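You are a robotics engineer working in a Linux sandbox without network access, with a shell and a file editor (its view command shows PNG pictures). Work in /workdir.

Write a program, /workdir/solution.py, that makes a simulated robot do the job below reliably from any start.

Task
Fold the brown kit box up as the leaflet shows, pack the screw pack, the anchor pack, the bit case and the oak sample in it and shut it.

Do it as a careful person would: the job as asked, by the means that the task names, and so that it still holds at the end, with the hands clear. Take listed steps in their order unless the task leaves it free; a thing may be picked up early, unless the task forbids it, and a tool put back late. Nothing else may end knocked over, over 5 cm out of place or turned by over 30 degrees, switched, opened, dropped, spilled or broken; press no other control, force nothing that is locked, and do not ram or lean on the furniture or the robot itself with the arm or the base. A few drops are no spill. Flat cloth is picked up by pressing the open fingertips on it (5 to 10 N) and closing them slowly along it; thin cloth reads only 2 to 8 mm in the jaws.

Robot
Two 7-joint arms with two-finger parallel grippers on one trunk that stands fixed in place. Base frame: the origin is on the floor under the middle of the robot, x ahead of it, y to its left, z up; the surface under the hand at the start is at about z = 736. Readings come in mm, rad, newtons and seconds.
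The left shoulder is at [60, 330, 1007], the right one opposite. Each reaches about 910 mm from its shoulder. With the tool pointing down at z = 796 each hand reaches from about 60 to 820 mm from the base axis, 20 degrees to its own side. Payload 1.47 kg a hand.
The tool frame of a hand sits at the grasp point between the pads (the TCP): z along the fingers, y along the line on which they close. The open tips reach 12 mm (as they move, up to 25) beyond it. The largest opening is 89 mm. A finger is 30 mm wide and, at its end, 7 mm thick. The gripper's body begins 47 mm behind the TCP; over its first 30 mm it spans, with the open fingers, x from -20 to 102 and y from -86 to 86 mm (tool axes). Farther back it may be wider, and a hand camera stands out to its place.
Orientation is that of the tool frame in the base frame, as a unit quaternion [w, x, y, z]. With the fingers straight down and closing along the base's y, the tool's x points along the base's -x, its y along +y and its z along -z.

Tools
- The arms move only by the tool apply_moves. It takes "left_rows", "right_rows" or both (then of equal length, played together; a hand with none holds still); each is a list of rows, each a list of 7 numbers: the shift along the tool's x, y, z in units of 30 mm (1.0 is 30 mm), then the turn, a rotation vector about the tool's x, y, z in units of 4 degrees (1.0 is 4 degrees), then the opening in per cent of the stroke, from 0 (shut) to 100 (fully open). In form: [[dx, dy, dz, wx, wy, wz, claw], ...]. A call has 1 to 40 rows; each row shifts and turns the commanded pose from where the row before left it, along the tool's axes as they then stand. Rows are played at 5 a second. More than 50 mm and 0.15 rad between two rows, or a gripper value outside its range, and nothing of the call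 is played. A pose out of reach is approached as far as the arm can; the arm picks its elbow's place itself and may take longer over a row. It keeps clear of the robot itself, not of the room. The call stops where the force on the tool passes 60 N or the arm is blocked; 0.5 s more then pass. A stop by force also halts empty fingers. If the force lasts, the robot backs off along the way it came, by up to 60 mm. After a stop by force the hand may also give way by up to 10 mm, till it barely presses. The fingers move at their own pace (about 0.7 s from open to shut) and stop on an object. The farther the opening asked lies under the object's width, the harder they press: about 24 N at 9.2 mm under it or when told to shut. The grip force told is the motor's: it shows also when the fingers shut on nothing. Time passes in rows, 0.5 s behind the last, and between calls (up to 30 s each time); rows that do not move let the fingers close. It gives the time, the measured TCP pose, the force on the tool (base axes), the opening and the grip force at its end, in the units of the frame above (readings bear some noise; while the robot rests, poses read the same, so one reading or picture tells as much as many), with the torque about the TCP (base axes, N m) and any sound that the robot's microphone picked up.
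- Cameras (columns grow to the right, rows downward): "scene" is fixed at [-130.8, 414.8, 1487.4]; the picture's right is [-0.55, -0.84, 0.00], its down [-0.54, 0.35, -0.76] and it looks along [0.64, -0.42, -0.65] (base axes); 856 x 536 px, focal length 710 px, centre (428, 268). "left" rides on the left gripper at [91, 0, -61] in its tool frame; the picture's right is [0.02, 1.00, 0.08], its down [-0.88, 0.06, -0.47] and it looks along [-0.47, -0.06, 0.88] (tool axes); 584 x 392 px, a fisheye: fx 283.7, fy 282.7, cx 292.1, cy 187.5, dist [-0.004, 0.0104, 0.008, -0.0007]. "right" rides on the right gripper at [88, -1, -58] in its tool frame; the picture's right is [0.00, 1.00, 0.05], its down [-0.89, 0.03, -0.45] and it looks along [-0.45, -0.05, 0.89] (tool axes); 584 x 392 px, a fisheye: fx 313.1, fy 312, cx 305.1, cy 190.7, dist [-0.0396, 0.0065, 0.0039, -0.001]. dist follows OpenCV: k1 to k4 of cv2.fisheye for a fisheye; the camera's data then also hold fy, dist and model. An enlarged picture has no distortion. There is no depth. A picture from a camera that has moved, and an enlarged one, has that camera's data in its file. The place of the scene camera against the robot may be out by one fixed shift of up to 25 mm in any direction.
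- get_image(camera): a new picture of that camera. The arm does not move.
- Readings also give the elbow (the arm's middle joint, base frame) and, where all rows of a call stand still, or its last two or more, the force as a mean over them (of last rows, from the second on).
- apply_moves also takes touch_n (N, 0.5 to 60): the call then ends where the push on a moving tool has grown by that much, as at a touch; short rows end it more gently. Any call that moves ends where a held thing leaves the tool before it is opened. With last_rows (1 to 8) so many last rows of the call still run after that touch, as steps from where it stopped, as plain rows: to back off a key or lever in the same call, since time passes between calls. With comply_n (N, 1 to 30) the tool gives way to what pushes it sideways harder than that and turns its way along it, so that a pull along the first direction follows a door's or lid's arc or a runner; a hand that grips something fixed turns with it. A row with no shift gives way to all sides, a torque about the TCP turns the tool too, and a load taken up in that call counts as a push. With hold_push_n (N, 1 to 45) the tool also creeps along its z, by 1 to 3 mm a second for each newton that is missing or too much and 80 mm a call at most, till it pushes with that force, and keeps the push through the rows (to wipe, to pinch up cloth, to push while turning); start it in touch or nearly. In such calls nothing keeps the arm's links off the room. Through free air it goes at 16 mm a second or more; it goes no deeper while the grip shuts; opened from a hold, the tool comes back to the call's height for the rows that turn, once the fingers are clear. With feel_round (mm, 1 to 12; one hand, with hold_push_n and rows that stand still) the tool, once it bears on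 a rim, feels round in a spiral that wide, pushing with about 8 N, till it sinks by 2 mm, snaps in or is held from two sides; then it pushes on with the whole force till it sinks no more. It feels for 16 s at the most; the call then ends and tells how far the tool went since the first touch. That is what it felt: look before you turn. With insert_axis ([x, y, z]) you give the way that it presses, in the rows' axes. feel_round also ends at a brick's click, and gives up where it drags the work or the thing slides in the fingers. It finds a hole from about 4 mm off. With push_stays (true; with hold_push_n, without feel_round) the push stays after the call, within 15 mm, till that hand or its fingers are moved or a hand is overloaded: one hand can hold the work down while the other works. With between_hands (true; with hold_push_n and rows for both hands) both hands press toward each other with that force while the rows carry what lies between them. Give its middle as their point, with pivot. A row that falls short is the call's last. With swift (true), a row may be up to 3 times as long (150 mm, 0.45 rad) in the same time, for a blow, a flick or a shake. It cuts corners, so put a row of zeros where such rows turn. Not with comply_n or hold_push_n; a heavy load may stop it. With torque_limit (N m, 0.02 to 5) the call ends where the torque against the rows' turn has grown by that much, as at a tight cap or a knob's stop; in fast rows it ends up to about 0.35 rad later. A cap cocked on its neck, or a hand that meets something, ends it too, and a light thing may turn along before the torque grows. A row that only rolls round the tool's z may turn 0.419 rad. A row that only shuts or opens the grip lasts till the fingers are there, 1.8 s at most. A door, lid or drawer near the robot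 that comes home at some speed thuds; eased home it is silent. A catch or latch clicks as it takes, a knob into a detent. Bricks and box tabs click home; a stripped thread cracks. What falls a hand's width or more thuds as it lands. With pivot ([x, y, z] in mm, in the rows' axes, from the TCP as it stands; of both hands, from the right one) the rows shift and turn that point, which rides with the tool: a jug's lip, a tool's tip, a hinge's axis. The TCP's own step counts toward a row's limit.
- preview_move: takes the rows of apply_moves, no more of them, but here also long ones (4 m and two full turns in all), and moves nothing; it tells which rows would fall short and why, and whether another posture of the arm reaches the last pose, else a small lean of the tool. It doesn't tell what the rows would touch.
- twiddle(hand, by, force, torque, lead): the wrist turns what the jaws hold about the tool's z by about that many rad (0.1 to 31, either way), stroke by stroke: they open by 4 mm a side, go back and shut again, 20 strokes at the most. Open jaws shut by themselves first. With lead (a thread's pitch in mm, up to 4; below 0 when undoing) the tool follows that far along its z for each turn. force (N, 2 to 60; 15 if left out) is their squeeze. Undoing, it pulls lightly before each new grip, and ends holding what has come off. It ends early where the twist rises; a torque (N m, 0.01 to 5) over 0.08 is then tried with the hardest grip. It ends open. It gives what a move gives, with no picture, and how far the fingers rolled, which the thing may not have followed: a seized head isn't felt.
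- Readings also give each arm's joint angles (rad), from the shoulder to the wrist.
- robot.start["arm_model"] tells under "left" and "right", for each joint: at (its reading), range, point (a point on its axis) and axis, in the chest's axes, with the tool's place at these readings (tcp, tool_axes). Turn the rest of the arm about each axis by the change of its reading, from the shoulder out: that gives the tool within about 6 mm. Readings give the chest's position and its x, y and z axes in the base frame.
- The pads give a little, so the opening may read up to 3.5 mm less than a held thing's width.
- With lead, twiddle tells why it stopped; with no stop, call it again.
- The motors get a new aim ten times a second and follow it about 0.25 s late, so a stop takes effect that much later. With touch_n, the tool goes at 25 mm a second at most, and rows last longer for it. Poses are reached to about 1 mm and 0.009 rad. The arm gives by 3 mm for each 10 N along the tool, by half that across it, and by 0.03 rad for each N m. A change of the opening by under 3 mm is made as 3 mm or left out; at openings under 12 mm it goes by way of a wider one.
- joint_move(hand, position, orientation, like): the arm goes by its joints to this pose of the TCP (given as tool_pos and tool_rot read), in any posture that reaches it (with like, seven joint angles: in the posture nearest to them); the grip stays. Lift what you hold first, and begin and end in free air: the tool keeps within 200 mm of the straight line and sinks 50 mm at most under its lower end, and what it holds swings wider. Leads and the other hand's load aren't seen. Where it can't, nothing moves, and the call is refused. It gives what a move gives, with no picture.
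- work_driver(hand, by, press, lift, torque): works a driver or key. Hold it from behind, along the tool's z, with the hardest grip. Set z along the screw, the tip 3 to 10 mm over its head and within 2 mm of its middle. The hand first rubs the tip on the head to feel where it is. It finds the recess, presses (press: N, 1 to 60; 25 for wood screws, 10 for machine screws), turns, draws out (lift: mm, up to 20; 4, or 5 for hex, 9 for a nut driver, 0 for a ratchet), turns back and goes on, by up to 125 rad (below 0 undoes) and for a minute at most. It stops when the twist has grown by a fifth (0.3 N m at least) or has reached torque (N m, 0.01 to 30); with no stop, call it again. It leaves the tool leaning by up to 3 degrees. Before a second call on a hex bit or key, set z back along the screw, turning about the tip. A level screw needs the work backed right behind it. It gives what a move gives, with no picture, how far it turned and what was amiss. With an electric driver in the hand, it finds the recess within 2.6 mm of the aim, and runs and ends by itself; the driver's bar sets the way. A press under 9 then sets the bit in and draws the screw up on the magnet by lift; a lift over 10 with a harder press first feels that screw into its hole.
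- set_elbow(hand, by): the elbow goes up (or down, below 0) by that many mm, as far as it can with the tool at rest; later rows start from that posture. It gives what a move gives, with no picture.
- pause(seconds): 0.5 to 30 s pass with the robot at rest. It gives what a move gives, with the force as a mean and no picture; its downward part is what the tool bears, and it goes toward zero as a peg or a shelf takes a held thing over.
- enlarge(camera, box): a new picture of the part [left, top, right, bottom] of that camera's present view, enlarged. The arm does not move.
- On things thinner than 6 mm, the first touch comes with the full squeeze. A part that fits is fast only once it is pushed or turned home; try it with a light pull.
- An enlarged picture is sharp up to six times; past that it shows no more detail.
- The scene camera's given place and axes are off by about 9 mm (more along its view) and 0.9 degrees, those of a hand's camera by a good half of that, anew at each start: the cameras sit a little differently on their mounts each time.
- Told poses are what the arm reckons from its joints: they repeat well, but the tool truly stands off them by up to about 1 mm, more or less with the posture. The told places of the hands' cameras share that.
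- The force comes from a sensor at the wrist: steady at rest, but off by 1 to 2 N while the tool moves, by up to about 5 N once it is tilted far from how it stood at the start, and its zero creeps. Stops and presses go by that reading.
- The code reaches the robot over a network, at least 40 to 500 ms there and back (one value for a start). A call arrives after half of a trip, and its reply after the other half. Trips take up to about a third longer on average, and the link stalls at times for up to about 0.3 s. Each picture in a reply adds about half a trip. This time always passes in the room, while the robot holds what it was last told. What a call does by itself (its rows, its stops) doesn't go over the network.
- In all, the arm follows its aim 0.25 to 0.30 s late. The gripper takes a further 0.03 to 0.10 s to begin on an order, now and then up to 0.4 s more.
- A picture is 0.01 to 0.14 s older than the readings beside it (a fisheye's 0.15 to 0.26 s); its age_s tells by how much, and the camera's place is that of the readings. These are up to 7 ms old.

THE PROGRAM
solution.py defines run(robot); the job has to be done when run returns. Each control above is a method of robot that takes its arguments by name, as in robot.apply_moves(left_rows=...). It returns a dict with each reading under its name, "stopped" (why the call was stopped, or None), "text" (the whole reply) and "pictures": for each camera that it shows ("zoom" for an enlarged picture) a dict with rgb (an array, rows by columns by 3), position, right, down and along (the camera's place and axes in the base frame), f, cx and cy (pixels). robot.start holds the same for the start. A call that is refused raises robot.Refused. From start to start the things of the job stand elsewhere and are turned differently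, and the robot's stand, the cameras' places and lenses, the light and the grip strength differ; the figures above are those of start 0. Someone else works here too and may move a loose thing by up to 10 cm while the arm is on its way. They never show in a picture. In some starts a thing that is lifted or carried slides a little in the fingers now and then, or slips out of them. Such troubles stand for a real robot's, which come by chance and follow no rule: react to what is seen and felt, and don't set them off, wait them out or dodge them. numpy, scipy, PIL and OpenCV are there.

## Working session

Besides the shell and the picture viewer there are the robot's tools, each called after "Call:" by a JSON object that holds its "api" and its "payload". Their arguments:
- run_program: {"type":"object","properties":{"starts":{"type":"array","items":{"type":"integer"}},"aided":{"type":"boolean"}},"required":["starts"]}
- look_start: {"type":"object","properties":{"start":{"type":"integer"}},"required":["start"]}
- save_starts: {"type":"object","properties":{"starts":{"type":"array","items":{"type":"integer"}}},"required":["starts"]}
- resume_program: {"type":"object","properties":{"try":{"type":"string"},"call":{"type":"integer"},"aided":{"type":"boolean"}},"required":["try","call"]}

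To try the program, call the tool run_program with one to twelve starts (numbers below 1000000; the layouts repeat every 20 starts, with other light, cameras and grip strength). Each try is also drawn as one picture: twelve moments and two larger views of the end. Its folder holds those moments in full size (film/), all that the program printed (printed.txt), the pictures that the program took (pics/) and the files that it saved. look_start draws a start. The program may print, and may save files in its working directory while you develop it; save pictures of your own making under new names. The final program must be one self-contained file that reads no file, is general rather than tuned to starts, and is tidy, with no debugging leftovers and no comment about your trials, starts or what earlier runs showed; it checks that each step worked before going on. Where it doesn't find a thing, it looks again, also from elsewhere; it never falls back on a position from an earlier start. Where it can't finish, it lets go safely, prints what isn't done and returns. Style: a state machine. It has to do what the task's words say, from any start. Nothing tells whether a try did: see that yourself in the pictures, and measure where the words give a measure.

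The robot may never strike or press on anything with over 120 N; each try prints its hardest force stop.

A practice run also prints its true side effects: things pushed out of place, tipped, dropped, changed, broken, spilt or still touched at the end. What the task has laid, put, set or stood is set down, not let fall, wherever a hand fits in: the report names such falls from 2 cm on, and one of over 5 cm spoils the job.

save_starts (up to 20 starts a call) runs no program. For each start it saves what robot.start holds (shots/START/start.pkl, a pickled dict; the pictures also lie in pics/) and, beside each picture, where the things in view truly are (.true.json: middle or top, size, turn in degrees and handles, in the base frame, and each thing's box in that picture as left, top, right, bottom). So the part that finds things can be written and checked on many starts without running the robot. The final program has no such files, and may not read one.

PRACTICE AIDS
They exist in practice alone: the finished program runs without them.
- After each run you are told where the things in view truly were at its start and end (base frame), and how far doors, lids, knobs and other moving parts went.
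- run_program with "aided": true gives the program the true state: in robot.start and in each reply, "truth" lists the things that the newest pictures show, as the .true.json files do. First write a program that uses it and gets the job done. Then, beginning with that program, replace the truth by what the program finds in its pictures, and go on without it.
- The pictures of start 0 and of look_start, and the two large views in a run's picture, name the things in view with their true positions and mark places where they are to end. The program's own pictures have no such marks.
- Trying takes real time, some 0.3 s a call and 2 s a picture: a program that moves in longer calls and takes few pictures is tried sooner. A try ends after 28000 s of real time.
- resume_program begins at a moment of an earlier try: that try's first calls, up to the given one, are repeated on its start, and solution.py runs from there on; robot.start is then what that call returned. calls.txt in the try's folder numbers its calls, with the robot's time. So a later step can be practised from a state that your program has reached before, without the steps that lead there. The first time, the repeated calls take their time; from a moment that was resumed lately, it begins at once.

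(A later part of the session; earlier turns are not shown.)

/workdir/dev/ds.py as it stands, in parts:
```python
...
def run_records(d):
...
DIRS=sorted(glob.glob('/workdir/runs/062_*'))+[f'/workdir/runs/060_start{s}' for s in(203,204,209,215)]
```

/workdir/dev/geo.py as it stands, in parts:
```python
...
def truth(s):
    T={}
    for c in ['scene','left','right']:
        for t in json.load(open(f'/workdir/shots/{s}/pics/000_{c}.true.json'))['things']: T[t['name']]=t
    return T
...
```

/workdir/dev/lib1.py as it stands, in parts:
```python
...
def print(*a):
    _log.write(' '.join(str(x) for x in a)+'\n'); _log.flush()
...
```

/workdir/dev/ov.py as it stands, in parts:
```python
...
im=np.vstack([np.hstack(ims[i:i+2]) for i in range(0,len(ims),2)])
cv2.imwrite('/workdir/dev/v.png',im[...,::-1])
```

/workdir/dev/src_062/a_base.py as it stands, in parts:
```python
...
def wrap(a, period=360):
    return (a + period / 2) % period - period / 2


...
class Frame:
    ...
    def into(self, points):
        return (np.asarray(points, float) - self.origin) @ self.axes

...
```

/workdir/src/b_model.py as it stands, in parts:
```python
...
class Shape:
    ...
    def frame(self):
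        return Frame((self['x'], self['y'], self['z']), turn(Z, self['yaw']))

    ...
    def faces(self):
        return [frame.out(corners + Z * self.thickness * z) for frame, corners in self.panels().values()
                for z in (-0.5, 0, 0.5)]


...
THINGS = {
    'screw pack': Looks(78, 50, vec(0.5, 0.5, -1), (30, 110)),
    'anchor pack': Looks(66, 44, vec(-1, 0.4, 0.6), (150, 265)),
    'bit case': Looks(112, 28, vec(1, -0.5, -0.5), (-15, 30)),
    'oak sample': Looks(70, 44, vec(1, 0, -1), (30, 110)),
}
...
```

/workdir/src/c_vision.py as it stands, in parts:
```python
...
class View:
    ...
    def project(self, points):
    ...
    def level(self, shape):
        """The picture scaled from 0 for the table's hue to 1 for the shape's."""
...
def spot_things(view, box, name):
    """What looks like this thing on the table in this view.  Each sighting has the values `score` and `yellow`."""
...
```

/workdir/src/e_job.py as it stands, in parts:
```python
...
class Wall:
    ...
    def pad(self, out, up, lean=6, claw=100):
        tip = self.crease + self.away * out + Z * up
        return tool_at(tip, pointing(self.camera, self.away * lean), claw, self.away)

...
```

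```bash
cd /workdir && sed -n 330,665p src/e_job.py; cat src/z_run.py
```

```text
    def crease_inner_wall(self):
        """Fold the inner wall over the flat front wall once, so that it later rolls without bending that wall."""
        self.hold(self.back_hand)
        hand, wall, h = self.front_hand, self.front_wall(), self.box['h']
        length = 2 * h + 4
        wall.pry(length)
        hand.move(wall.pad(length + 6, 4, 38), wall.pad(length - 14, 4, 38), step=8)
        wall.seize(length, h)
        hand.jaws(8)
        twist = [(30, 15, 0), (20, 35, 0), (14, 55, 0), (10, 75, 1), (8, 92, 3), (8, 108, 5)]
        hand.move(*[wall.pinch((a, fold), (h, beyond), 8) for a, fold, beyond in twist], step=8, wait=5)
        lift = [(15, 85), (30, 65), (45, 52), (60, 45), (75, 40), (92, 35)]
        hand.move(*[wall.pinch(folds, (h, 5), 8) for folds in lift], step=8, wait=15)
        hand.move(*[wall.pinch(folds, (h, 5), 8) for folds in ((75, 45), (60, 50), (47, 50))], step=8)
        hand.release()
        self.note({'front': 46, 'top': 46})
        self.locate(hand, 'front', 'top')
        if self.box['top'] < 35:
            raise Trouble('the inner wall did not fold')

    def roll_front_wall(self):
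        """Bring the front wall up and the inner wall over the ears, with both side walls held upright; then tuck it in."""
        w, d, h = self.box.size
        hand, wall = self.front_hand, self.front_wall()
        wall.crease += self.far * (w / 2 - 70)
        self.let_go()
        self.back_hand.grip_wall(-self.far * w / 2 + Y * 10 + Z * 20, pointing(Y, Y * 25), CARD)
        self.back_hand.push(-Z, 12, wait=4, push_stays=True)
        self.note({('side', -int(self.far[0])): 90})
        self.locate(hand, 'front', 'top')

        def corner(a, fold, span, swing=-15):
            """One fingertip on the inner wall, and the other lower, toward the far side or swung round to the front."""
            way, camera = self.far * cos(swing) - Y * sin(swing), self.far * sin(swing) + Y * cos(swing)
            tip = wall.point((a, fold), (h, h - 14), CARD / 2) + FINGER_WIDTH / 2 * (self.far - camera)
            jaws = span, tip[2] - (h - 10)
            return tool_at(tip, pointing(camera, way * bearing(jaws)), min(100, norm(jaws) / STROKE), -way)

        def fork(fold, lean, short):
            """One pad on the front wall, and the other's tip on the inner wall, `short` of its free edge."""
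            panels = (90, 90, fold - 90), (h, 6, h - 2 - short)
            out, up = chain(*panels, CARD / 2)
            return wall.fork(up + (out - CARD / 2) * sin(lean) / cos(lean), *panels)

        rise = [corner(a, fold, 79) for a, fold in np.linspace((self.box['front'], self.box['top']), (62, 62), 4)]
        hand.travel(tool_at((0, -125, 150), pointing(self.far)),
                    *[Goal(Frame(shift) * rise[0].frame, rise[0].claw) for shift in ((0, -22, 50), (0, -22, 0))])
        hand.move(*rise, step=8)
        goals = [corner(a, fold, 58.5) for a, fold in ((62, 62), (78, 73), (91, 82), (91, 89))]
        goals += [corner(91, 89, span, swing) for span, swing in ((66, 0), (77, 25), (77, 45), (h + 3, 70), (h - 6, 90))]
        goals += [fork(*stage) for stage in ((86, 25, 8), (100, 25, 8), (112, 24, 9), (125, 16, 10),
                                             (140, 7, 12), (150, 7, 13.5), (160, 8, 15))]
        goals += [wall.pad(CARD / 2 + sin(max(0, -lean)) * (h - 12), 14, lean, claw)
                  for lean, claw in ((-6, 32), (-14, 38), (-14, 33), (-10, 24), (-6, 18), (-2, 12), (1, 11))]
        for goal in goals:
            hand.move(goal, step=6, swing=4)
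            if norm(hand.force) > 28:
                raise Trouble('the inner wall jammed')
        hand.jaws(0)
        rolled = hand.grips(WALL_TOP + CARD)
        hand.release()
        if not rolled:
            raise Trouble('the inner wall did not roll down')
        self.note({name: 90 for name in ('front', 'top', 'inner', *[n for s in SIDES for n in (('side', s), ('ear', s, -1))])})

    def lock_tabs(self):
        _, d, h = self.box.size
        hand = self.front_hand
        hand.move(*[tool_at((0, WALL_TOP - d / 2, h + z), pointing(self.far)) for z in (35, 12)])
        if not hand.touch(20):
            raise Trouble('the top of the front wall was not felt')
        hand.push(-Z, 22, wait=6)
        hand.move(*hand.shifted(Z * 45))
        if self.link.clicks < 2:
            raise Trouble('the tabs did not click into their slots')

    def grip_front_wall(self):
        self.front_hand.grip_wall(vec(0, (WALL_TOP - self.box['d']) / 2, 14), pointing(self.far), WALL_TOP + CARD)

    def back_wall(self):
        return Wall(self.back_hand, Y * self.box['d'] / 2, Y, self.far)

    def raise_back_wall(self):
        """Tip the box so that a finger gets under the lid, and raise the back wall by the lid."""
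        _, d, h = self.box.size
        front, hand, wall = self.front_hand, self.back_hand, self.back_wall()
        length = 2 * h + d - 19
        if hand.grips(CARD):
            hand.release()
        self.park(hand)
        self.locate(front)
        self.grip_front_wall()
        upright = front.here
        hand.travel(wall.pad(length + 20, 130, 30), wall.pad(length + 20, 40, 40))
        front.move(Goal(about(-Y * (d + CARD) / 2, X, 13) * upright), swing=3)
        hand.move(wall.pad(length - 28, 40, 40))
        front.move(Goal(upright), swing=3)
        wall.seize(length, h + d - LID_GRIP)
        hand.move(*[wall.pinch((a, 7), (h, d - LID_GRIP)) for a in (45, 55, 65, 75, 85, 92)], wait=10)
        hand.move(*[wall.pinch((a, 10), (h, d - LID_GRIP)) for a in (80, 70, 58, 47)])
        if not hand.grips(CARD):
            raise Trouble('the lid slipped from the fingers')
        self.note({'back': 47, 'lid': 10})

    def wing_path(self, s):
        """Goals that lead the shut fingers to a wing's edge, and goals that fold the wing flat and leave it."""
        w, d, h = self.box.size
        slope = self.box['back'] + self.box['lid']
        out, up = chain((self.box['back'], self.box['lid']), (h, (d + 21) / 2))
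        crease, inward = vec(s * (w / 2 - 4.5), d / 2 + out, up + CARD / 2), vec(0, -sin(slope), cos(slope))

        def behind(angle, radius, lean_out, lean_own):
            along, normal = s * X * cos(angle) + inward * sin(angle), inward * cos(angle) - s * X * sin(angle)
            return against(crease, along, normal, pointing(-Y, (s * lean_out, -lean_own)), radius, max(h - 9, radius + 1))

        edge = crease + s * X * (h - 9) - 24 * inward - 8 * np.cross(inward, X)
        approach = [tool_at(tip, pointing(-Y, (s * 14, -22))) for tip in
                    ((s * (w / 2 + 55), 40, 125), edge + s * X * 20, edge + s * X * 8)]
        sweep = [behind(a, h - 20, *lean) for a, *lean in
                 ((80, 12, 22), (100, 6, 22), (120, 0, 24), (140, 0, 28), (158, 0, 30), (175, 0, 30))]
        leave = [*sweep[-2:1:-1], behind(90, h - 20, 0, 18), behind(70, h + 10, 0, 18),
                 tool_at((s * 120, 20, 135), pointing(-Y, -Y * 20))]
        return approach, [(h - 9) * (s * X * (cos(a) - 1) + inward * sin(a)) for a in range(10, 61, 10)], sweep, leave

    def fold_wings(self):
        hand = self.front_hand
        self.grip_front_wall()
        self.grip_lid()
        far_wing = self.wing_path(self.far[0])
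        place = choose_place(self.box, self.table, Needs([(hand, goal) for goal in far_wing[0][:2] + far_wing[2]],
                                                         [(self.far[0] * (self.box['w'] / 2 + 60), y, 20) for y in (40, 170)]))
        if place is not self.box:
            grips = {holder: [Goal(holder.here)] for holder in self.hands}
            self.box = place
            self.together(grips, step=15, swing=3)
        hand.release()
        hand.travel(tool_at((0, -40, 140), pointing(-Y)))
        for s in SIDES:
            if self.box['wing', s] < 75:
                approach, lift, sweep, leave = self.wing_path(s)
                hand.travel(*approach[:2])
                free = hand.force
                hand.push(-s * X, 4, approach[2], wait=7)
                hand.move(*hand.shifted(*lift))
                hand.move(*sweep[:3], step=12)
                hand.move(*sweep[3:], step=12, wait=8)
                resisted = norm(hand.force - free) > 1.5
                hand.move(*leave)
                if not resisted:
                    raise Trouble('a wing of the lid did not fold')
                self.note({('wing', s): 92})

    def grip_lid(self):
        _, d, h = self.box.size
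        hand, wall = self.back_hand, self.back_wall()
        if not hand.grips(CARD):
            folds = self.box['back'], self.box['lid']
            hand.travel(wall.pinch(folds, (h, d + 80), 100))
            hand.move(*[wall.pinch(folds, (h, d + by), claw) for by, claw in ((0, 100), (0, 20), (-LID_GRIP, 20))])
            hand.jaws(0)
            if not hand.grips(CARD):
                raise Trouble('the lid was not gripped')
            hand.move(wall.pinch((47, 10), (h, d - LID_GRIP)))
            self.note({'back': 47, 'lid': 10})

    def fold_flap(self):
        _, d, h = self.box.size
        hand, wall, lengths = self.back_hand, self.back_wall(), (h, d - 10, 6)
        self.grip_front_wall()
        self.grip_lid()
        hand.jaws(15)
        hand.move(wall.pinch((47, 10, 0), lengths, 15))
        hand.jaws(0)
        hand.move(*[wall.pinch(folds, lengths) for folds in ((44, 8, 25), (40, 7, 50), (36, 6, 70), (33, 5, 88))], step=8, wait=3)
        gripped = hand.grips(CARD)
        hand.move(*[wall.pinch(folds, lengths) for folds in ((38, 7, 65), (42, 8, 42))], step=8)
        hand.release()
        self.front_hand.release()
        if not gripped:
            raise Trouble('the flap slipped from the fingers')
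        self.note({'back': 39, 'lid': 3, 'flap': 43})
        self.park(hand)
        self.locate(self.front_hand, 'back', 'lid')

    def search(self, name):
        """Look all over the table for a thing."""
        for x, spread in ((510, 300), (400, 430), (380, 200), (560, 220)):
            for hand in self.hands:
                self.park(hand)
            self.note_things(self.look_with_both(x, 50, spread, self.box['z'] + 240, (1, 0), (-28, 0)))
            if name in self.things:
                return
        raise Trouble(f'the {name} was not found')

    def pick(self, name):
        """Close in on a thing in two looks, grip it and lift it."""
        for _ in range(5):
            if name not in self.things:
                self.search(name)
            expected = self.things.pop(name)
            hand = self.hands[int(expected['y'] < 0)]
            grip = choose_grip(hand, expected, np.vstack([self.box.rim(), self.table.fences()]))

            def over(thing, back):
                return Goal(self.site().inverse() * thing.frame * grip * Frame(-Z * back), 100)

            self.park(self.other(hand))
            hand.cruise(over(expected, 130))
            self.note_things([self.link.look(hand.name)], [name])
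            thing = self.things.get(name)
            if not thing or norm(thing.frame.origin - expected.frame.origin) > 25 or abs(wrap(thing['yaw'] - expected['yaw'], 180)) > 15:
                continue
            thing = thing.changed({'yaw': expected['yaw'] + wrap(thing['yaw'] - expected['yaw'], 180)})
            hand.move(over(thing, 45), step=30, wait=2)
            thing, share, _ = fit(thing, [self.link.look(hand.name)], THING_DOUBT, (16, 10, 6, 4))
            if share < 0.3:
                continue
            hand.move(over(thing, 22))
            if hand.move(over(thing, 0), step=5, touch_n=5):
                continue
            hand.jaws(0)
            self.load = Load(hand, thing, grip)
            if not self.load.held():
                raise Trouble(f'the {name} was not gripped')
            # The pads turn the thing square to them.
            square = Frame(axes=turn(Z, -wrap(bearing(grip.axes[:, 1]) - 90, 180)))
            self.load = Load(hand, thing.changed({'width': hand.width + 1}), square * grip)
            del self.things[name]
            hand.move(Goal(over(thing, 50).frame))
            return
        raise Trouble(f'the {name} could not be reached')

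    def lower(self, place, shifts=((0, 0),)):
        """Lower the load to a place (in the box's frame) until it rests, and let go.  Shifts dodge what is in the way."""
        load, hand = self.load, self.load.hand
        for shift in shifts:
            above, below = [Goal(Frame((*shift, z)) * place * load.grip) for z in (27, -5)]
            hand.move(above, step=25)
            if not load.held():
                raise Trouble(f'the {load.thing.name} slipped from the fingers')
            hand.move(below, step=4, touch_n=4)
            if hand.here.origin[2] - below.frame.origin[2] < 13:
                break
        hand.push(-Z, 3, wait=4)
        thing = load.thing_now().changed({'z': self.box['z'] + place.origin[2]})
        self.load = None
        hand.release(8)
        return thing

    def set_aside(self):
        """Set the load down on the table, where it can be gripped from above."""
        hand, thing = self.load.hand, self.load.thing_now()
        spot = choose_spot(hand, self.table, self.box.rim())
        place = self.site().inverse() * Frame(spot, thing.frame.axes)
        hand.cruise(Goal(Frame(Z * 50) * place * self.load.grip))
        self.things[thing.name] = self.lower(place)

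    def slot(self, thing):
        """Where a thing goes on the box's floor: three side by side, and the bit case across behind them."""
        w, d, _ = self.box.size
        known = {**self.things, **self.packed, thing.name: thing}
        screws, anchors, bits, oak = [(known[n]['length'], known[n]['width']) if n in known else THINGS[n][:2] for n in THINGS]
        side = w / 2 - np.clip((w - screws[1] - anchors[1] - oak[1]) / 2 - 13, 17, 24)
        slack = d - 26 - screws[0] - bits[1]
        row, middle = 17 + slack / 4 + (screws[0] - d) / 2, (anchors[1] - screws[1]) / 2
        x, y, yaw = dict(zip(THINGS, ((side - screws[1] / 2, row, 90), (anchors[1] / 2 - side, row, 90),
                                      (middle, (d - bits[1]) / 2 - 9 - slack / 4, 0), (middle, row, 90))))[thing.name]
        return Frame((x, y, CARD), turn(Z, yaw))

    def pack(self, name):
        self.pick(name)
        if self.load.grip.axes[2, 2] > -0.99:
            self.set_aside()
            self.pick(name)
        hand, thing, grip = self.load
        place = self.slot(thing)
        if (place * grip).axes[:, 0] @ (self.far + self.end(hand)) < 0:
            place = place * Frame(axes=turn(Z, 180))
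        hand.cruise(Goal(Frame(Z * 140 - place.origin) * place * grip))
        if not self.recognise([self.look(each) for each in self.hands]):
            self.park(self.back_hand)
            self.locate(self.front_hand)
            self.park(self.other(hand))
            hand.cruise(Goal(Frame(Z * 140) * place * grip))
        hand.travel(Goal(Frame(Z * (self.box['h'] + 20)) * place * grip))
        self.packed[name] = self.lower(place, ((0, 0), (4, 3), (-4, 3), (0, -5), (0, 0)))

    def shut_lid(self):
        """One hand swings the lid over; the other first backs the box up and then leads the flap in behind the front wall."""
        _, d, h = self.box.size
        front, back, wall = self.front_hand, self.back_hand, self.back_wall()

        def backstop(out, up):
            return tool_at((0, -d / 2 - out, up), pointing(self.far, -Y * 56))

        def behind(a, lid, claw, off):
            return tool_at(wall.point((a, lid), (h, 66), off), pointing(self.far, Y * 52), claw, -Y)

        def fork(lid):
            return wall.fork(h - 7, (90, lid), (h, 66))

        def on_flap(lid, flap, radius, off=0):
            off += CARD / 2 + 5 * abs(sin(lid + flap - 135))
            return tool_at(wall.point((90, lid, flap), (h, d - 10, radius * (h - 9) / 40), off), pointing(self.far, -Y * 45))

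        self.park(back)
        self.locate(front)
        front.travel(backstop(40, 90), backstop(20, h - 14))
        front.move(backstop(5, h - 14))
        back.travel(tool_at((0, d / 2 + 230, 220), pointing(self.far, Y * 30)),
                    tool_at((0, d / 2 + 220, 50), pointing(self.far, Y * 52)))
        back.move(behind(30, 0, 0, 12), behind(41, 8, 0, 8), behind(60, 15, 20, 7), behind(78, 30, 50, 5), behind(88, 45, 70, 3))
        back.move(fork(55), step=8)
        front.move(backstop(45, 40), tool_at((0, -d / 2 - 45, h + 120), pointing(self.far, -Y * 45)), on_flap(55, 43, 28, 20), step=30)
        for folds in ((55, 43, 28), (55, 60, 28), (56, 80, 28), (58, 100, 26), (60, 112, 23)):
            front.move(on_flap(*folds), step=8)
        for folds in ((67, 112, 21), (74, 110, 20), (80, 104, 20)):
            self.together({front: [on_flap(*folds)], back: [fork(folds[0])]}, step=6, swing=3)
        front.move(*front.shifted((0, -25, 5)))
        for lid in (85, 90, 92):
            back.move(fork(lid), step=4)
        back.move(*back.shifted((0, 5, 5), (0, 40, 100)))
        self.note({name: 90 for name in LID_PARTS})
        self.park(back)
        front.move(*front.shifted((0, -20, 80)))
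        self.locate(front, 'back', 'lid')
        self.park(front)
        if self.box['back'] + self.box['lid'] < 172:
            raise Trouble('the lid did not stay shut')

    def withdraw(self):
        """Set down what is carried, let go of the box and lift both hands clear."""
        if self.load and self.load.held():
            with suppress(Trouble):
                self.set_aside()
        self.load = self.holder = None
        for hand in self.hands:
            with suppress(Trouble):
                if hand.claw < 15 and hand.width > CARD / 2:
                    hand.release()
                hand.move(*hand.shifted(Z * max(0, 130 - hand.tip()[2])), step=25)


STATES = [
    (Job.survey, 'finding the box'),
    (Job.fold_far_side, 'folding the far side wall'),
    (Job.fold_near_side, 'folding the near side wall'),
    (Job.fold_back_ears, 'folding the back ears'),
    (Job.fold_front_ears, 'folding the front ears'),
    (Job.crease_inner_wall, 'creasing the inner wall'),
    (Job.roll_front_wall, 'rolling the front wall'),
    (Job.lock_tabs, 'locking the tabs'),
    (Job.raise_back_wall, 'raising the back wall'),
    (Job.fold_wings, "folding the lid's wings"),
    (Job.fold_flap, "folding the lid's flap"),
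    *[(partial(Job.pack, name=name), f'packing the {name}') for name in THINGS],
    (Job.shut_lid, 'shutting the lid'),
]
ATTEMPTS = 3


def run(robot):
    job, state, failures = Job(robot), 0, Counter()
    while state < len(STATES):
        try:
            STATES[state][0](job)
            state += 1
        except Trouble as trouble:
            failures[state] += 1
            job.withdraw()
            if failures[state] == ATTEMPTS:
                print(f'Stopped, because {trouble}. Not done: {", ".join(words for _, words in STATES[state:])}.')
                return
```

```bash
cd /workdir && cat dev/hook.py dev/b dev/s dev/t6.py dev/ds.py; ls runs | tail -30
```

```text
# ======== DEV HOOK
import sys as _sys, pickle as _pickle, base64 as _b64, zlib as _zlib, traceback as _tb
np.set_printoptions(precision=1, suppress=True, linewidth=250)
_log = open('log.txt', 'w'); _T = {}; _S = dict(n=0, ang={}, job=None)
def LOG(*a): _log.write(re.sub(r'\[ ','[',re.sub(' +', ' ', ' '.join(str(x) for x in a))) + '\n'); _log.flush()
def _short(n): return n if n == 'lid' else ''.join(w[0] for w in n.split())
def _err():
    job, b = _S['job'], _T.get('box')
    if not (job and job.box and b): return ''
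    return f"E{job.box.frame.into([*b['centre'][:2], b['foot_top_z'][0]]).round().astype(int)}{wrap(b['yaw'] - job.box['yaw']):.0f}" + (f" t{b['tilt']}" if b['tilt'] else '')
_call = Link.call
def _logged(self, control, **kw):
    try: r = _call(self, control, **kw)
    finally: _S['n'] += 1
    for t in r.get('truth') or []: _T[t['name'].replace('brown kit box', '').strip() or 'box'] = t
    ang = {_short(n): round(t['now']) for n, t in _T.items() if 'now' in t}
    ch = ' '.join(f'{n}={a}' for n, a in sorted(ang.items()) if abs(a - _S['ang'].get(n, 0)) > 1)
    _S['ang'].update({n: a for n, a in ang.items() if abs(a - _S['ang'].get(n, 0)) > 1})
    f = _sys._getframe(1); who = []
    while f:
        if f.f_code.co_name not in ('move', 'push', 'touch', 'jaws', 'together', 'travel', 'raise_elbow', '<dictcomp>', '<listcomp>', 'look'): who.append(f'{f.f_code.co_name}:{f.f_lineno - f.f_code.co_firstlineno}')
        f = f.f_back
    job = _S['job']; txt = ''
    for h in job.hands:
        if h.name + '_rows' in kw: txt += f" {'F' if h is job.front_hand else 'B'} {h.tip()} f{h.force.round().astype(int)} w{h.width:.0f}" + (f' el{h.elbow_swing * -h.side:.0f}' if abs(h.elbow_swing) > 45 else '')
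    if control == 'set_elbow': txt = 'elbow ' + ' '.join(f'{h.elbow_swing * -h.side:.0f}' for h in job.hands)
    rem = [l for l in r['text'].split('\n') if not l.startswith(('time_s', 'left_', 'right_', 'chest', 'left joints', 'right joints')) and 'as was asked' not in l and 'left the tool' not in l] if control == 'apply_moves' else []
    th = ''
    for n in THINGS:
        if n in _T and job.box:
            t = _T[n]; key = (*t['centre'], t['yaw'], t['tilt'])
            if np.abs(np.subtract(key, _S.get(n, key))).max() > 2: th += f" {n[:3]}{job.box.frame.into(t['centre']).round().astype(int)}{wrap(t['yaw'] - job.box['yaw'], 180):.0f}/{t['tilt']}"; _S[n] = key
            _S.setdefault(n, key)
    LOG(_S['n'], who[0], txt or control, ch, _err(), th, ('REM ' + ' '.join(rem)[:150].replace('; the commanded pose is now the measured one', '')) if rem else '')
    return r
Link.call = _logged
_fit = fit
def fit(shape, views, doubts, searches, mounts=()):
    o = _fit(shape, views, doubts, searches, mounts)
    if isinstance(shape, Box):
        LOG(f'  fit share {o[1]:.2f} sp {max(o[2]["x"], o[2]["y"]):.2f} at', np.array([o[0][k] for k in ('x', 'y', 'yaw')]), ' '.join(f"{k if isinstance(k, str) else k[0][0] + ''.join('+-'[i < 0] for i in k[1:])}={o[0][k]:.0f}" for k in doubts if k not in ('x', 'y', 'yaw')))
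        _pickle.dump((shape.values, o[0].values, doubts, [(v.camera, v.lens, v.mount) for v in views], _T), open(f'fit{_S["n"]:03d}.pkl', 'wb'))
    elif _sys._getframe(1).f_code.co_name != 'spot_things' or _S['job'].table:
        t = _T.get(shape.name)
        LOG(f'  fit {shape.name[:3]} share {o[1]:.2f} size {o[0]["length"]:.0f}x{o[0]["width"]:.0f}', *(('true', t['size'][:2], 'err', o[0].frame.into(t['centre'])[:2], f"{wrap(t['yaw'] - o[0]['yaw'], 180):.0f}") if t else (o[0].frame.origin,)))
    return o
def _save(job, i):
    d = {k: v for k, v in job.__dict__.items() if k not in ('link', 'hands', 'front_hand', 'back_hand', 'holder', 'box', 'table', 'things', 'packed', 'load')}; d['_packed'] = {n: x.values for n, x in job.packed.items()}
    t = job.table and {k: v.astype(np.float16) for k, v in job.table.__dict__.items() if k in ('clearances', 'margins')}
    _pickle.dump((d, job.box and job.box.values, t, {n: x.values for n, x in job.things.items()}, job.link.mounts, job.link.clicks, job.front_hand.name, job.holder and job.holder.name, [h.claw for h in job.hands], _S['n']), open(f'state_{i}.pkl', 'wb'))
def _load(job, blob):
    d, box, t, things, mounts, job.link.clicks, front, holder, claws, _S['n'] = _pickle.loads(_zlib.decompress(_b64.b64decode(blob)))
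    job.__dict__.update(d); job.box = Box(box); job.link.mounts = mounts; job.things = {n: Thing(n, v) for n, v in things.items()}
    job.table = TableMap.__new__(TableMap); job.table.__dict__.update({k: v.astype(np.float32) for k, v in t.items()}, grid=TopView((100, -650), (1000, 800), box['z'], 4), things=job.things); job.packed = {n: Thing(n, v) for n, v in job.__dict__.pop('_packed', {}).items()}
    H = {h.name: h for h in job.hands}; job.front_hand = H[front]; job.back_hand = [h for h in job.hands if h.name != front][0]; job.holder = H.get(holder)
    for h, c in zip(job.hands, claws): h.claw = c
class _Halt(Exception): pass
_Job_init = Job.__init__
def _init(self, robot):
    if 'left_tool_pos' not in robot.start: robot.start.update(robot.pause(seconds=0.5))
    _Job_init(self, robot); _S['job'] = self
    if _OPT.get('blob'): _load(self, _OPT['blob'])
Job.__init__ = _init
def _wrap(fn):
    if not hasattr(fn, '__name__'): fn.__name__ = 'pack_' + fn.keywords['name'].split()[0]
    def state(job):
        name = fn.__name__
        if _OPT.get('first') and not _S.get('began') and name != _OPT['first']: return
        _S['began'] = True
        _save(job, name); LOG(f'== {name} call {_S["n"]} t {job.link.readings["time_s"]:.0f}', _err(), ' '.join(f'{n}={a}' for n, a in sorted(_S['ang'].items())))
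        if name == _OPT.get('stop'): raise _Halt
        try: return fn(job)
        except Trouble as t:
            LOG('!! TROUBLE', name, t)
            if not _OPT.get('retry'):
                for c in ('left', 'right'): job.link.look(c)
                raise _Halt
            raise
    state.__name__ = fn.__name__
    return state
STATES = [(_wrap(s[0]), *s[1:]) for s in STATES]
_run = run
def run(robot):
    try: _run(robot)
    except _Halt: pass
    except Exception: LOG('!! CRASH', _tb.format_exc())
    if _S['job']: _save(_S['job'], 'end'); LOG(f'== END call {_S["n"]} t {_S["job"].link.readings["time_s"]:.0f}', _err(), ' '.join(f'{n}={a}' for n, a in sorted(_S['ang'].items())))
#!/usr/bin/env python3
"""dev/b [final] [retry] [stop=state] [from=RUNDIR:state[:first]]"""
import sys,glob,base64,zlib,pickle,os
os.chdir('/workdir'); src=''.join(open(f).read() for f in sorted(glob.glob('src/*.py'))); o={}
for a in sys.argv[1:]:
    k,_,v=a.partition('='); o[k]=v or True
if 'from' in o:
    d,st,*fi=o['from'].split(':'); d=glob.glob(f'runs/{d}')[0]; raw=open(f'{d}/state_{st}.pkl','rb').read()
    o['first']=fi[0] if fi else st; o['blob']=base64.b64encode(zlib.compress(raw)).decode(); print('resume',d,'call',pickle.loads(raw)[-1])
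if 'final' not in o: src+=f'\n_OPT={o!r}\n'+open('dev/hook.py').read()
open('solution.py','w').write(src); compile(src,'s','exec')
#!/bin/bash
# dev/s [run number] [grep pattern]: summary of every start of a run
cd /workdir; n=${1:-$(ls runs | tail -1 | cut -c1-3)}; [ "$n" = . ] && n=$(ls runs | tail -1 | cut -c1-3)
for d in runs/${n}_*; do echo "# $d"; grep -E "${2:-^!!|^== END|Error|File }" $d/log.txt | cut -c1-${3:-220}; done; date
exec(open('/workdir/dev/ds.py').read())
from multiprocessing import Pool
cv2.setNumThreads(0)
def one(d):
    R=run_records(d); miss=[];false=[];ok=Counter();err=[];sv=Counter()
    for r in R:
        v=r.view
        for n in list(THINGS)[1:]:
            T=[t for k,t in r.truth.items() if THINGS[k].tints==THINGS[n].tints]; F=spot_things(v,r.box,n)
            for f in F:
                if all(norm(f.frame.origin-t.frame.origin)>12 or abs(wrap(f['yaw']-t['yaw'],180))>10 for t in T): false.append(f"{r.tag}:{n[:3]}({f['x']:.0f},{f['y']:.0f})d{min([norm(f.frame.origin-t.frame.origin) for t in T]+[999]):.0f}s{f['score']:.1f}")
            for t in T:
                m=[f for f in F if norm(f.frame.origin-t.frame.origin)<12]; c=v.cover(t.faces())>0
                if m: ok[r.kind]+=1; sv[t.name[:3]]+=r.kind=='survey'
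                elif v.shows(v.project(t.rim()),8).all() and norm((t.frame.origin-v.frame.origin)[:2])<(v.frame.origin[2]-t['z']) and (v.light[c]>DARK).mean()>.9 and not v.cover(r.box.faces())[c].any(): miss.append(f'{r.tag}{r.kind[0]}:{t.name[:3]}')
    return f"{d[-3:]} ok{sum(ok.values())} sv{[sv[n[:3]] for n in THINGS]} MISS {' '.join(miss)} FALSE {' '.join(false)}"
for l in Pool(2).imap(one,[d for d in DIRS if len(sys.argv)<2 or d[-3:] in sys.argv]): print(l[:420])
"""data set of hand pictures with item truth: for rec in records(): rec.view, rec.box, rec.truth, rec.tag, rec.start, rec.kind"""
import sys,glob,pickle,json,time,os
from types import SimpleNamespace as NS
from PIL import Image
for f in sorted(glob.glob('/workdir/src/[abcd]_*.py')): exec(open(f).read())
np.set_printoptions(precision=2,suppress=True,linewidth=200)
def true_thing(n,t,z): return Thing(n,dict(x=t['centre'][0],y=t['centre'][1],z=z,yaw=t['yaw'],length=t['size'][0],width=t['size'][1]))
def run_records(d):
    s=d.split('start')[1]; fits=sorted(glob.glob(d+'/fit*.pkl'))
    g,o,_,V,T=pickle.load(open(fits[2],'rb')); box=Box(o); z=box['z']; M={v[0]:v[2] for v in V}
    for f in fits[3:8]:
        for k,v in pickle.load(open(f,'rb'))[4].items(): T.setdefault(k,v)
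    truth={n:true_thing(n,T[n],z) for n in THINGS if n in T}
    R=[NS(view=View(*v),box=box,truth=truth,tag=f'{s}s{i}',start=s,kind='survey') for i,v in enumerate(V)]
    if not os.path.exists(d+'/state_pack_screw.pkl'): return R
    box=Box(pickle.load(open(d+'/state_pack_screw.pkl','rb'))[1]); L=[]; st=None; now=dict(truth)
    for l in open(d+'/log.txt'):
        if l.startswith('=='): st=l.split()[1]
        elif 'get_image' in l: L.append((st,l.split()[1],l.split()[0],now))
        if st.startswith('pack') and l[0].isdigit() and l.split()[1] in('pick:35','pick:34','pick:36'): now={k:v for k,v in now.items() if k[:3]!=st[5:8]}
        for m in re.finditer(r' (scr|anc|bit|oak)\[(-?\d+) (-?\d+) (-?\d+)\](-?\d+)',l):
            n=[k for k in THINGS if k[:3]==m[1]][0]; p=np.array([int(m[i]) for i in(2,3,4)])
            if n in truth and p[2]<12 and (abs(p[0])>115 or abs(p[1])>90):
                q=box.frame.out(p); now={**now,n:truth[n].changed(dict(x=q[0],y=q[1],yaw=int(m[5])+box['yaw']))}
                if 'get_image' in l: L[-1]=(*L[-1][:3],now)
    P=sorted(glob.glob(d+'/pics/*.png'))[-44:]
    for p,(st,who,n,now) in zip(P[::-1],L[::-1]):
        if st.startswith('pack') and who.split(':')[0] in('pick','look_with_both'):
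            c=p[:-4].split('_')[-1]; lens=json.load(open(p[:-3]+'json')); lens['rgb']=np.array(Image.open(p).convert('RGB'))
            v=View(c,lens,M[c])
            if all(norm(v.told.origin-r.view.told.origin)>15 or r.kind=='survey' for r in R):
                R.append(NS(view=v,box=box,truth=now,tag=f'{s}c{n}',start=s,kind={'pick:14':'near','pick:20':'close'}.get(who,'search'),want=st[5:8]))
    return R
DIRS=sorted(glob.glob('/workdir/runs/062_*'))+[f'/workdir/runs/060_start{s}' for s in(203,204,209,215)]
054_start100
055_start100
056_start100
057_start100
058_start100
059_start203
059_start204
059_start209
059_start212
059_start215
059_start217
060_start203
060_start204
060_start209
060_start212
060_start215
060_start217
061_start217
062_start201
062_start202
062_start205
062_start206
062_start207
062_start208
062_start210
062_start211
062_start212
062_start213
062_start214
062_start217
```

```bash
cd /workdir && time OMP_NUM_THREADS=1 python3 dev/t6.py
```

```text
201 ok24 sv[3, 1, 1, 1] MISS 201c294c:scr 201c253c:scr 201c251n:scr FALSE 201s1:anc(713,-354)d14s0.1 201s1:bit(791,693)d448s0.1 201s3:bit(781,87)d432s0.1 201s4:bit(782,83)d436s0.1 201c350:oak(780,-243)d264s0.1 201c268:bit(461,406)d22s0.0 201c266:bit(463,403)d18s0.1
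202 ok16 sv[4, 1, 2, 1] MISS 202c378n:anc FALSE 202s2:bit(405,-207)d46s0.1 202c378:bit(317,371)d588s0.1 202c378:bit(825,215)d560s0.2 202c374:oak(789,-6)d477s0.2
205 ok16 sv[1, 1, 1, 4] MISS 205c238c:scr FALSE 205s2:oak(719,73)d349s0.1 205s4:bit(629,-382)d23s0.1 205s4:bit(652,-440)d40s0.0 205s5:oak(577,403)d9s0.0 205c298:oak(717,71)d351s0.1 205c257:bit(280,147)d656s0.0 205c238:bit(629,-393)d13s0.0 205c238:bit(747,-253)d187s0.1
206 ok17 sv[1, 2, 2, 4] MISS  FALSE 206s1:bit(241,-228)d142s0.1 206c305:oak(683,264)d157s0.0 206c244:bit(355,-279)d26s0.0 206c242:bit(355,-280)d27s0.0
207 ok17 sv[1, 1, 1, 2] MISS  FALSE 207s0:bit(831,-278)d54s0.0 207s1:bit(752,-253)d29s0.0 207s3:oak(331,272)d21s0.1 207s4:bit(760,-255)d21s0.1 207s4:bit(800,-269)d22s0.1 207c298:bit(235,103)d999s0.0 207c282:oak(770,-67)d542s0.2 207c268:oak(760,-19)d506s0.0 207c246:bit(282,-286)d498s0.0 207c227:bit(685,244)d517s0.1
208 ok24 sv[3, 1, 2, 4] MISS  FALSE 208s0:bit(624,-317)d25s0.1 208s1:oak(1017,164)d395s0.1 208s2:bit(768,11)d381s0.1 208s4:bit(625,-315)d27s0.0 208s4:bit(614,-385)d44s0.0 208s5:oak(662,323)d15s0.1 208c314:oak(756,-234)d486s0.1 208c295:bit(767,12)d999s0.1 208c295:oak(902,15)d401s0.1 208c257:bit(626,-320)d23s0.1 208c257:oak(776,7)d349s0.0 208c257:oak(760,-146)d493s0.0 208c255:bit(626,-320)d22s0.0 208c253:bit(279,-355)d
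210 ok10 sv[1, 1, 2, 3] MISS 210c284n:anc FALSE 210s5:oak(751,-125)d380s0.1 210c284:bit(304,-271)d615s0.0
211 ok13 sv[1, 1, 2, 3] MISS 211c410n:anc FALSE 211s4:bit(650,172)d499s0.1 211s5:oak(687,-150)d382s0.1 211c311:oak(684,-152)d554s0.1
212 ok16 sv[1, 3, 4, 3] MISS 212c514s:anc FALSE 212s2:oak(736,34)d452s0.1 212s4:bit(634,-223)d49s0.0 212c515:oak(718,85)d405s0.1 212c514:oak(684,241)d293s0.1
213 ok9 sv[1, 1, 1, 1] MISS  FALSE 213s1:oak(1011,490)d423s0.1 213c405:bit(770,215)d611s0.2 213c399:bit(777,-3)d417s0.0
214 ok23 sv[2, 1, 3, 1] MISS  FALSE 214s4:bit(604,-249)d22s0.0 214c312:bit(778,333)d626s0.1 214c312:bit(794,409)d703s0.2
217 ok13 sv[2, 1, 2, 1] MISS 217c339n:bit 217c334s:bit 217c321s:bit 217c296c:anc FALSE 217s3:bit(311,-281)d158s0.0 217s4:oak(628,-178)d13s0.1 217c361:bit(699,274)d999s0.0 217c361:oak(740,424)d129s0.1 217c359:bit(714,391)d999s0.1 217c341:bit(398,-281)d143s1.1 217c339:bit(398,-281)d143s1.8 217c334:bit(398,-279)d144s0.2 217c334:bit(676,87)d582s0.1 217c334:oak(797,39)d498s0.1 217c294:bit(240,431)d869s0.1 217c294:oak(233,
203 ok18 sv[2, 2, 1, 1] MISS 203c248c:scr 203c229n:scr FALSE 203s0:oak(853,-307)d13s0.1 203s4:oak(855,-304)d10s0.1 203c308:bit(298,370)d999s0.0 203c270:oak(281,438)d244s0.2 203c248:bit(618,-406)d50s0.0
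204 ok19 sv[1, 1, 2, 3] MISS  FALSE 204c303:oak(858,-31)d251s0.1 204c279:oak(377,259)d512s0.1 204c277:oak(835,-249)d471s0.0 204c277:oak(861,-11)d231s0.1 204c277:oak(842,-193)d414s0.0
209 ok18 sv[1, 2, 0, 4] MISS  FALSE 209s3:anc(499,291)d19s0.1 209s4:oak(853,-91)d391s0.1 209c307:bit(624,-649)d280s0.0 209c301:bit(712,-392)d22s0.0
215 ok13 sv[1, 1, 1, 1] MISS  FALSE 215s0:oak(978,351)d407s0.0 215s2:bit(359,-188)d26s0.0 215s4:bit(359,-184)d30s0.0 215c238:oak(636,796)d999s0.0
real	0m55.445s
user	1m43.111s
sys	0m2.518s
```

```bash
cd /workdir && cat > dev/t7.py <<'E'
exec(open('/workdir/dev/ds.py').read())
tags=sys.argv[1:]; ims=[]
for d in DIRS:
    if not any(t[:3]==d[-3:] for t in tags): continue
    for r in run_records(d):
        if r.tag in tags:
            im=r.view.rgb.astype(np.uint8).copy()
            for n,t in r.truth.items():
                p=r.view.project(t.faces()[2]); c=p.mean(0)
                for q in p: cv2.circle(im,tuple(int(v) for v in q),2,(255,0,255),-1)
            cv2.putText(im,r.tag,(5,20),0,0.6,(255,255,255),2); ims.append(im)
while len(ims)%2: ims.append(ims[0]*0)
Image.fromarray(np.vstack([np.hstack(ims[i:i+2]) for i in range(0,len(ims),2)])).save('/workdir/dev/v.png')
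E
python3 dev/t7.py 211c410 212c514 202c378 217c296 210c284 205c238
```

```text
(no output)
```

View /workdir/dev/v.png

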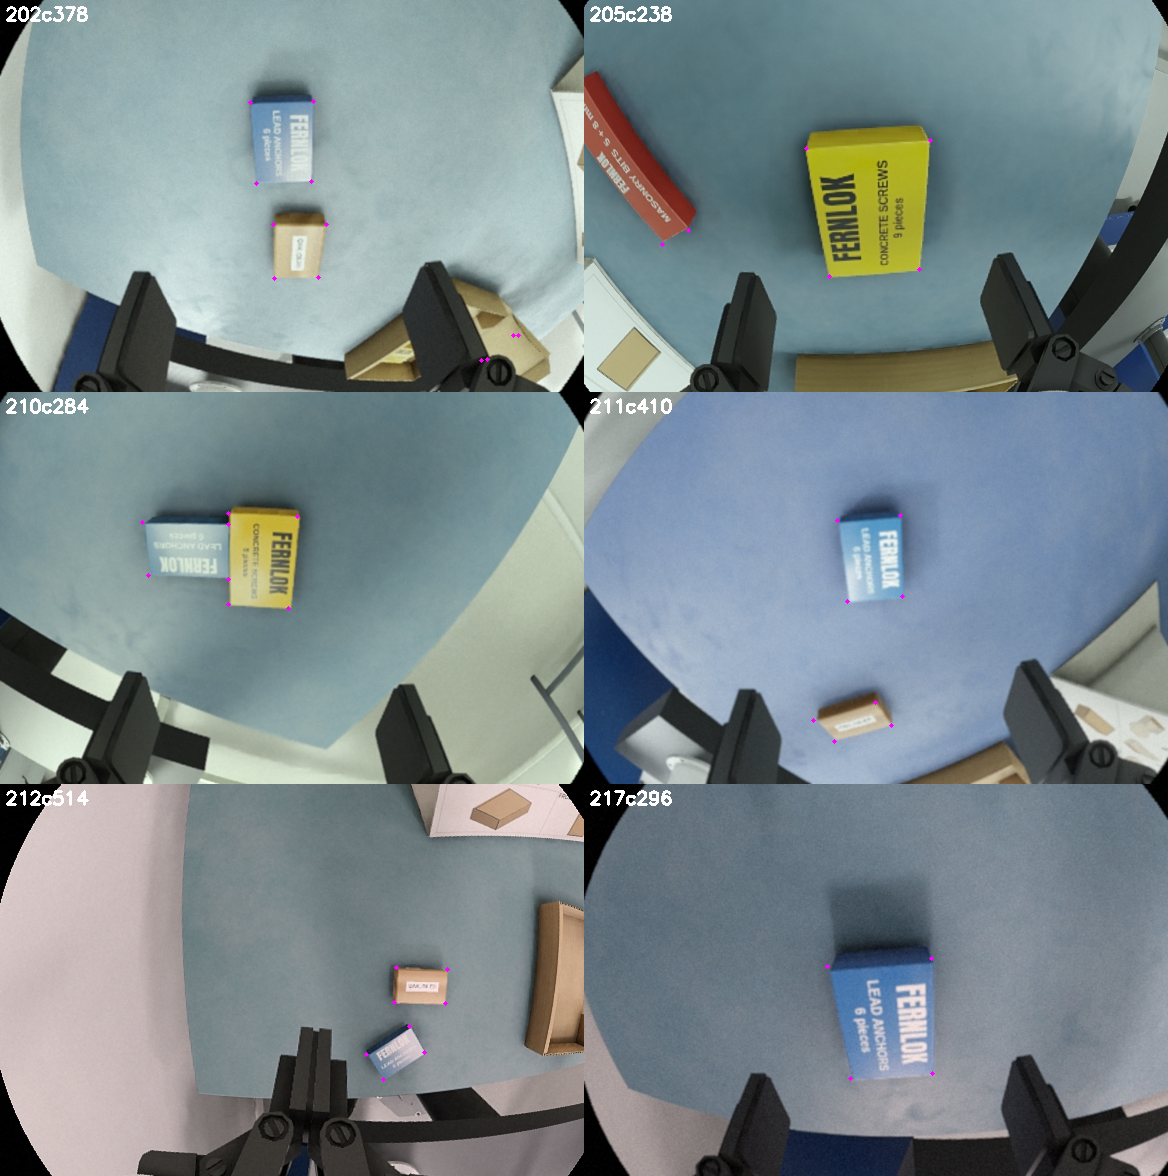

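```bash
cd /workdir && cat > dev/t8.py <<'E'
exec(open('/workdir/dev/ds.py').read())
tags=dict(a.split(':') for a in sys.argv[1:]); ims=[]
_fit=fit
def fit(s,v,*a):
    o=_fit(s,v,*a); t=cur
    print('   guess',t.frame.into(s.frame.origin)[:2],wrap(s['yaw']-t['yaw'],180),'fit',t.frame.into(o[0].frame.origin)[:2],f"{wrap(o[0]['yaw']-t['yaw'],180):.0f} size {o[0]['length']:.0f}x{o[0]['width']:.0f} true {t['length']}x{t['width']} share {o[1]:.2f} sp {o[2]['x']+o[2]['y']:.2f}")
    return o
for d in DIRS:
    if not any(t[:3]==d[-3:] for t in tags): continue
    for r in run_records(d):
        if r.tag in tags:
            n=[k for k in THINGS if k[:3]==tags[r.tag]][0]; cur=r.truth[n]; print(r.tag,n)
            print('  ->',[round(f['score'],2) for f in spot_things(r.view,r.box,n)])
            c=r.view.project(cur.faces()[2]).mean(0).astype(int); L=np.dstack([r.view.level(cur)*255]*3)
            crop=lambda a: np.pad(a,((100,100),(100,100),(0,0)))[c[1]:c[1]+200,c[0]:c[0]+200]
            ims.append(np.vstack([crop(r.view.rgb),crop(L)]).astype(np.uint8))
Image.fromarray(np.hstack([i for i in ims if i.shape==(400,200,3)])).save('/workdir/dev/v.png')
E
python3 dev/t8.py 211c410:anc 212c514:anc 202c378:anc 217c296:anc 210c284:anc 205c238:scr 209s1:bit 209s3:bit 209s5:bit
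```

```text
202c378 anchor pack
   guess [-5.1  -2.83] -10.0 fit [-3.92 -0.17] 1 size 66x41 true 63.0x42.0 share 0.50 sp 0.95
   guess [ 205.64 -253.82] -30.0 fit [ 206.02 -253.18] -38 size 66x46 true 63.0x42.0 share 0.42 sp 11.44
   guess [ 250.85 -127.51] -30.0 fit [ 243.87 -126.25] -25 size 65x44 true 63.0x42.0 share 0.34 sp 5.15
  -> []
205c238 screw pack
   guess [-3.89  2.21] -3.0 fit [-0.01  0.43] 0 size 83x53 true 83.0x53.0 share 1.00 sp 0.31
   guess [-155.94  234.48] -53.0 fit [-155.94  234.48] -53 size 78x50 true 83.0x53.0 share 0.00 sp 20.00
   guess [-60.23  -2.85] 7.0 fit [-59.65  -0.04] 1 size 78x53 true 83.0x53.0 share 0.15 sp 11.46
  -> [np.float64(3.19)]
210c284 anchor pack
   guess [  1.52 -10.41] 69.8946480835834 fit [ 1.71 -5.5 ] 69 size 67x44 true 63.0x42.0 share 0.12 sp 3.18
   guess [135.13 145.14] -30.105351916416595 fit [135.13 145.14] -30 size 66x44 true 63.0x42.0 share 0.00 sp 20.00
   guess [ 27.58 188.77] 69.8946480835834 fit [ 27.58 188.77] 70 size 66x44 true 63.0x42.0 share 0.00 sp 20.00
  -> []
211c410 anchor pack
   guess [  45.63 -293.41] 31.0 fit [  55.84 -312.22] 28 size 66x43 true 63.0x42.0 share 0.43 sp 11.68
   guess [-2.58  4.29] 11.0 fit [-1.43  0.33] -0 size 66x42 true 63.0x42.0 share 0.41 sp 3.48
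   guess [  82.66 -261.83] 61.0 fit [  89.51 -275.31] 68 size 65x43 true 63.0x42.0 share 0.06 sp 9.95
  -> []
212c514 anchor pack
   guess [-0.3   2.81] 1.0 fit [ 0.75 -0.5 ] 0 size 66x44 true 66.0x44.0 share 0.34 sp 3.70
   guess [71.22 52.99] -39.0 fit [71.22 52.99] -39 size 66x44 true 66.0x44.0 share 0.00 sp 20.00
   guess [245.2  210.63] -49.0 fit [245.2  210.63] -49 size 66x44 true 66.0x44.0 share 0.00 sp 20.00
  -> []
217c296 anchor pack
   guess [-15.52  -0.52] -13.0 fit [-15.53   0.47] 0 size 66x45 true 68.0x45.0 share 0.50 sp 11.97
   guess [-36.21 -36.8 ] 57.0 fit [-40.94 -33.53] 59 size 66x44 true 68.0x45.0 share 0.09 sp 4.29
   guess [-64.98  -1.42] 7.0 fit [-64.98  -1.48] 7 size 66x44 true 68.0x45.0 share 0.03 sp 17.05
  -> []
209s1 bit case
   guess [ 316.17 -266.7 ] 86.0 fit [ 315.83 -266.69] 89 size 112x28 true 115.0x29.0 share 0.41 sp 11.56
   guess [ 315.13 -338.81] 86.0 fit [ 314.32 -338.79] 89 size 112x28 true 115.0x29.0 share 0.41 sp 11.59
   guess [ 317.2 -194.6] 86.0 fit [ 317.33 -194.6 ] 89 size 112x28 true 115.0x29.0 share 0.41 sp 11.58
  -> []
209s3 bit case
   guess [316.11 -38.14] 86.0 fit [318.16 -38.16] 89 size 112x28 true 115.0x29.0 share 0.41 sp 11.64
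   guess [318.82  57.9 ] 86.0 fit [320.38  57.86] 88 size 112x28 true 115.0x29.0 share 0.41 sp 11.58
   guess [ 314.24 -122.22] 86.0 fit [ 316.63 -122.26] 89 size 112x28 true 115.0x29.0 share 0.41 sp 11.59
  -> []
209s5 bit case
   guess [ 302.47 -634.64] 86.0 fit [ 307.33 -634.66] 90 size 112x28 true 115.0x29.0 share 0.41 sp 11.61
   guess [ 301.43 -706.75] 86.0 fit [ 304.88 -706.89] 87 size 112x28 true 115.0x29.0 share 0.41 sp 11.61
   guess [-107.94 -425.51] 86.0 fit [-122.51 -417.46] 87 size 113x27 true 115.0x29.0 share 0.42 sp 7.72
  -> []
```

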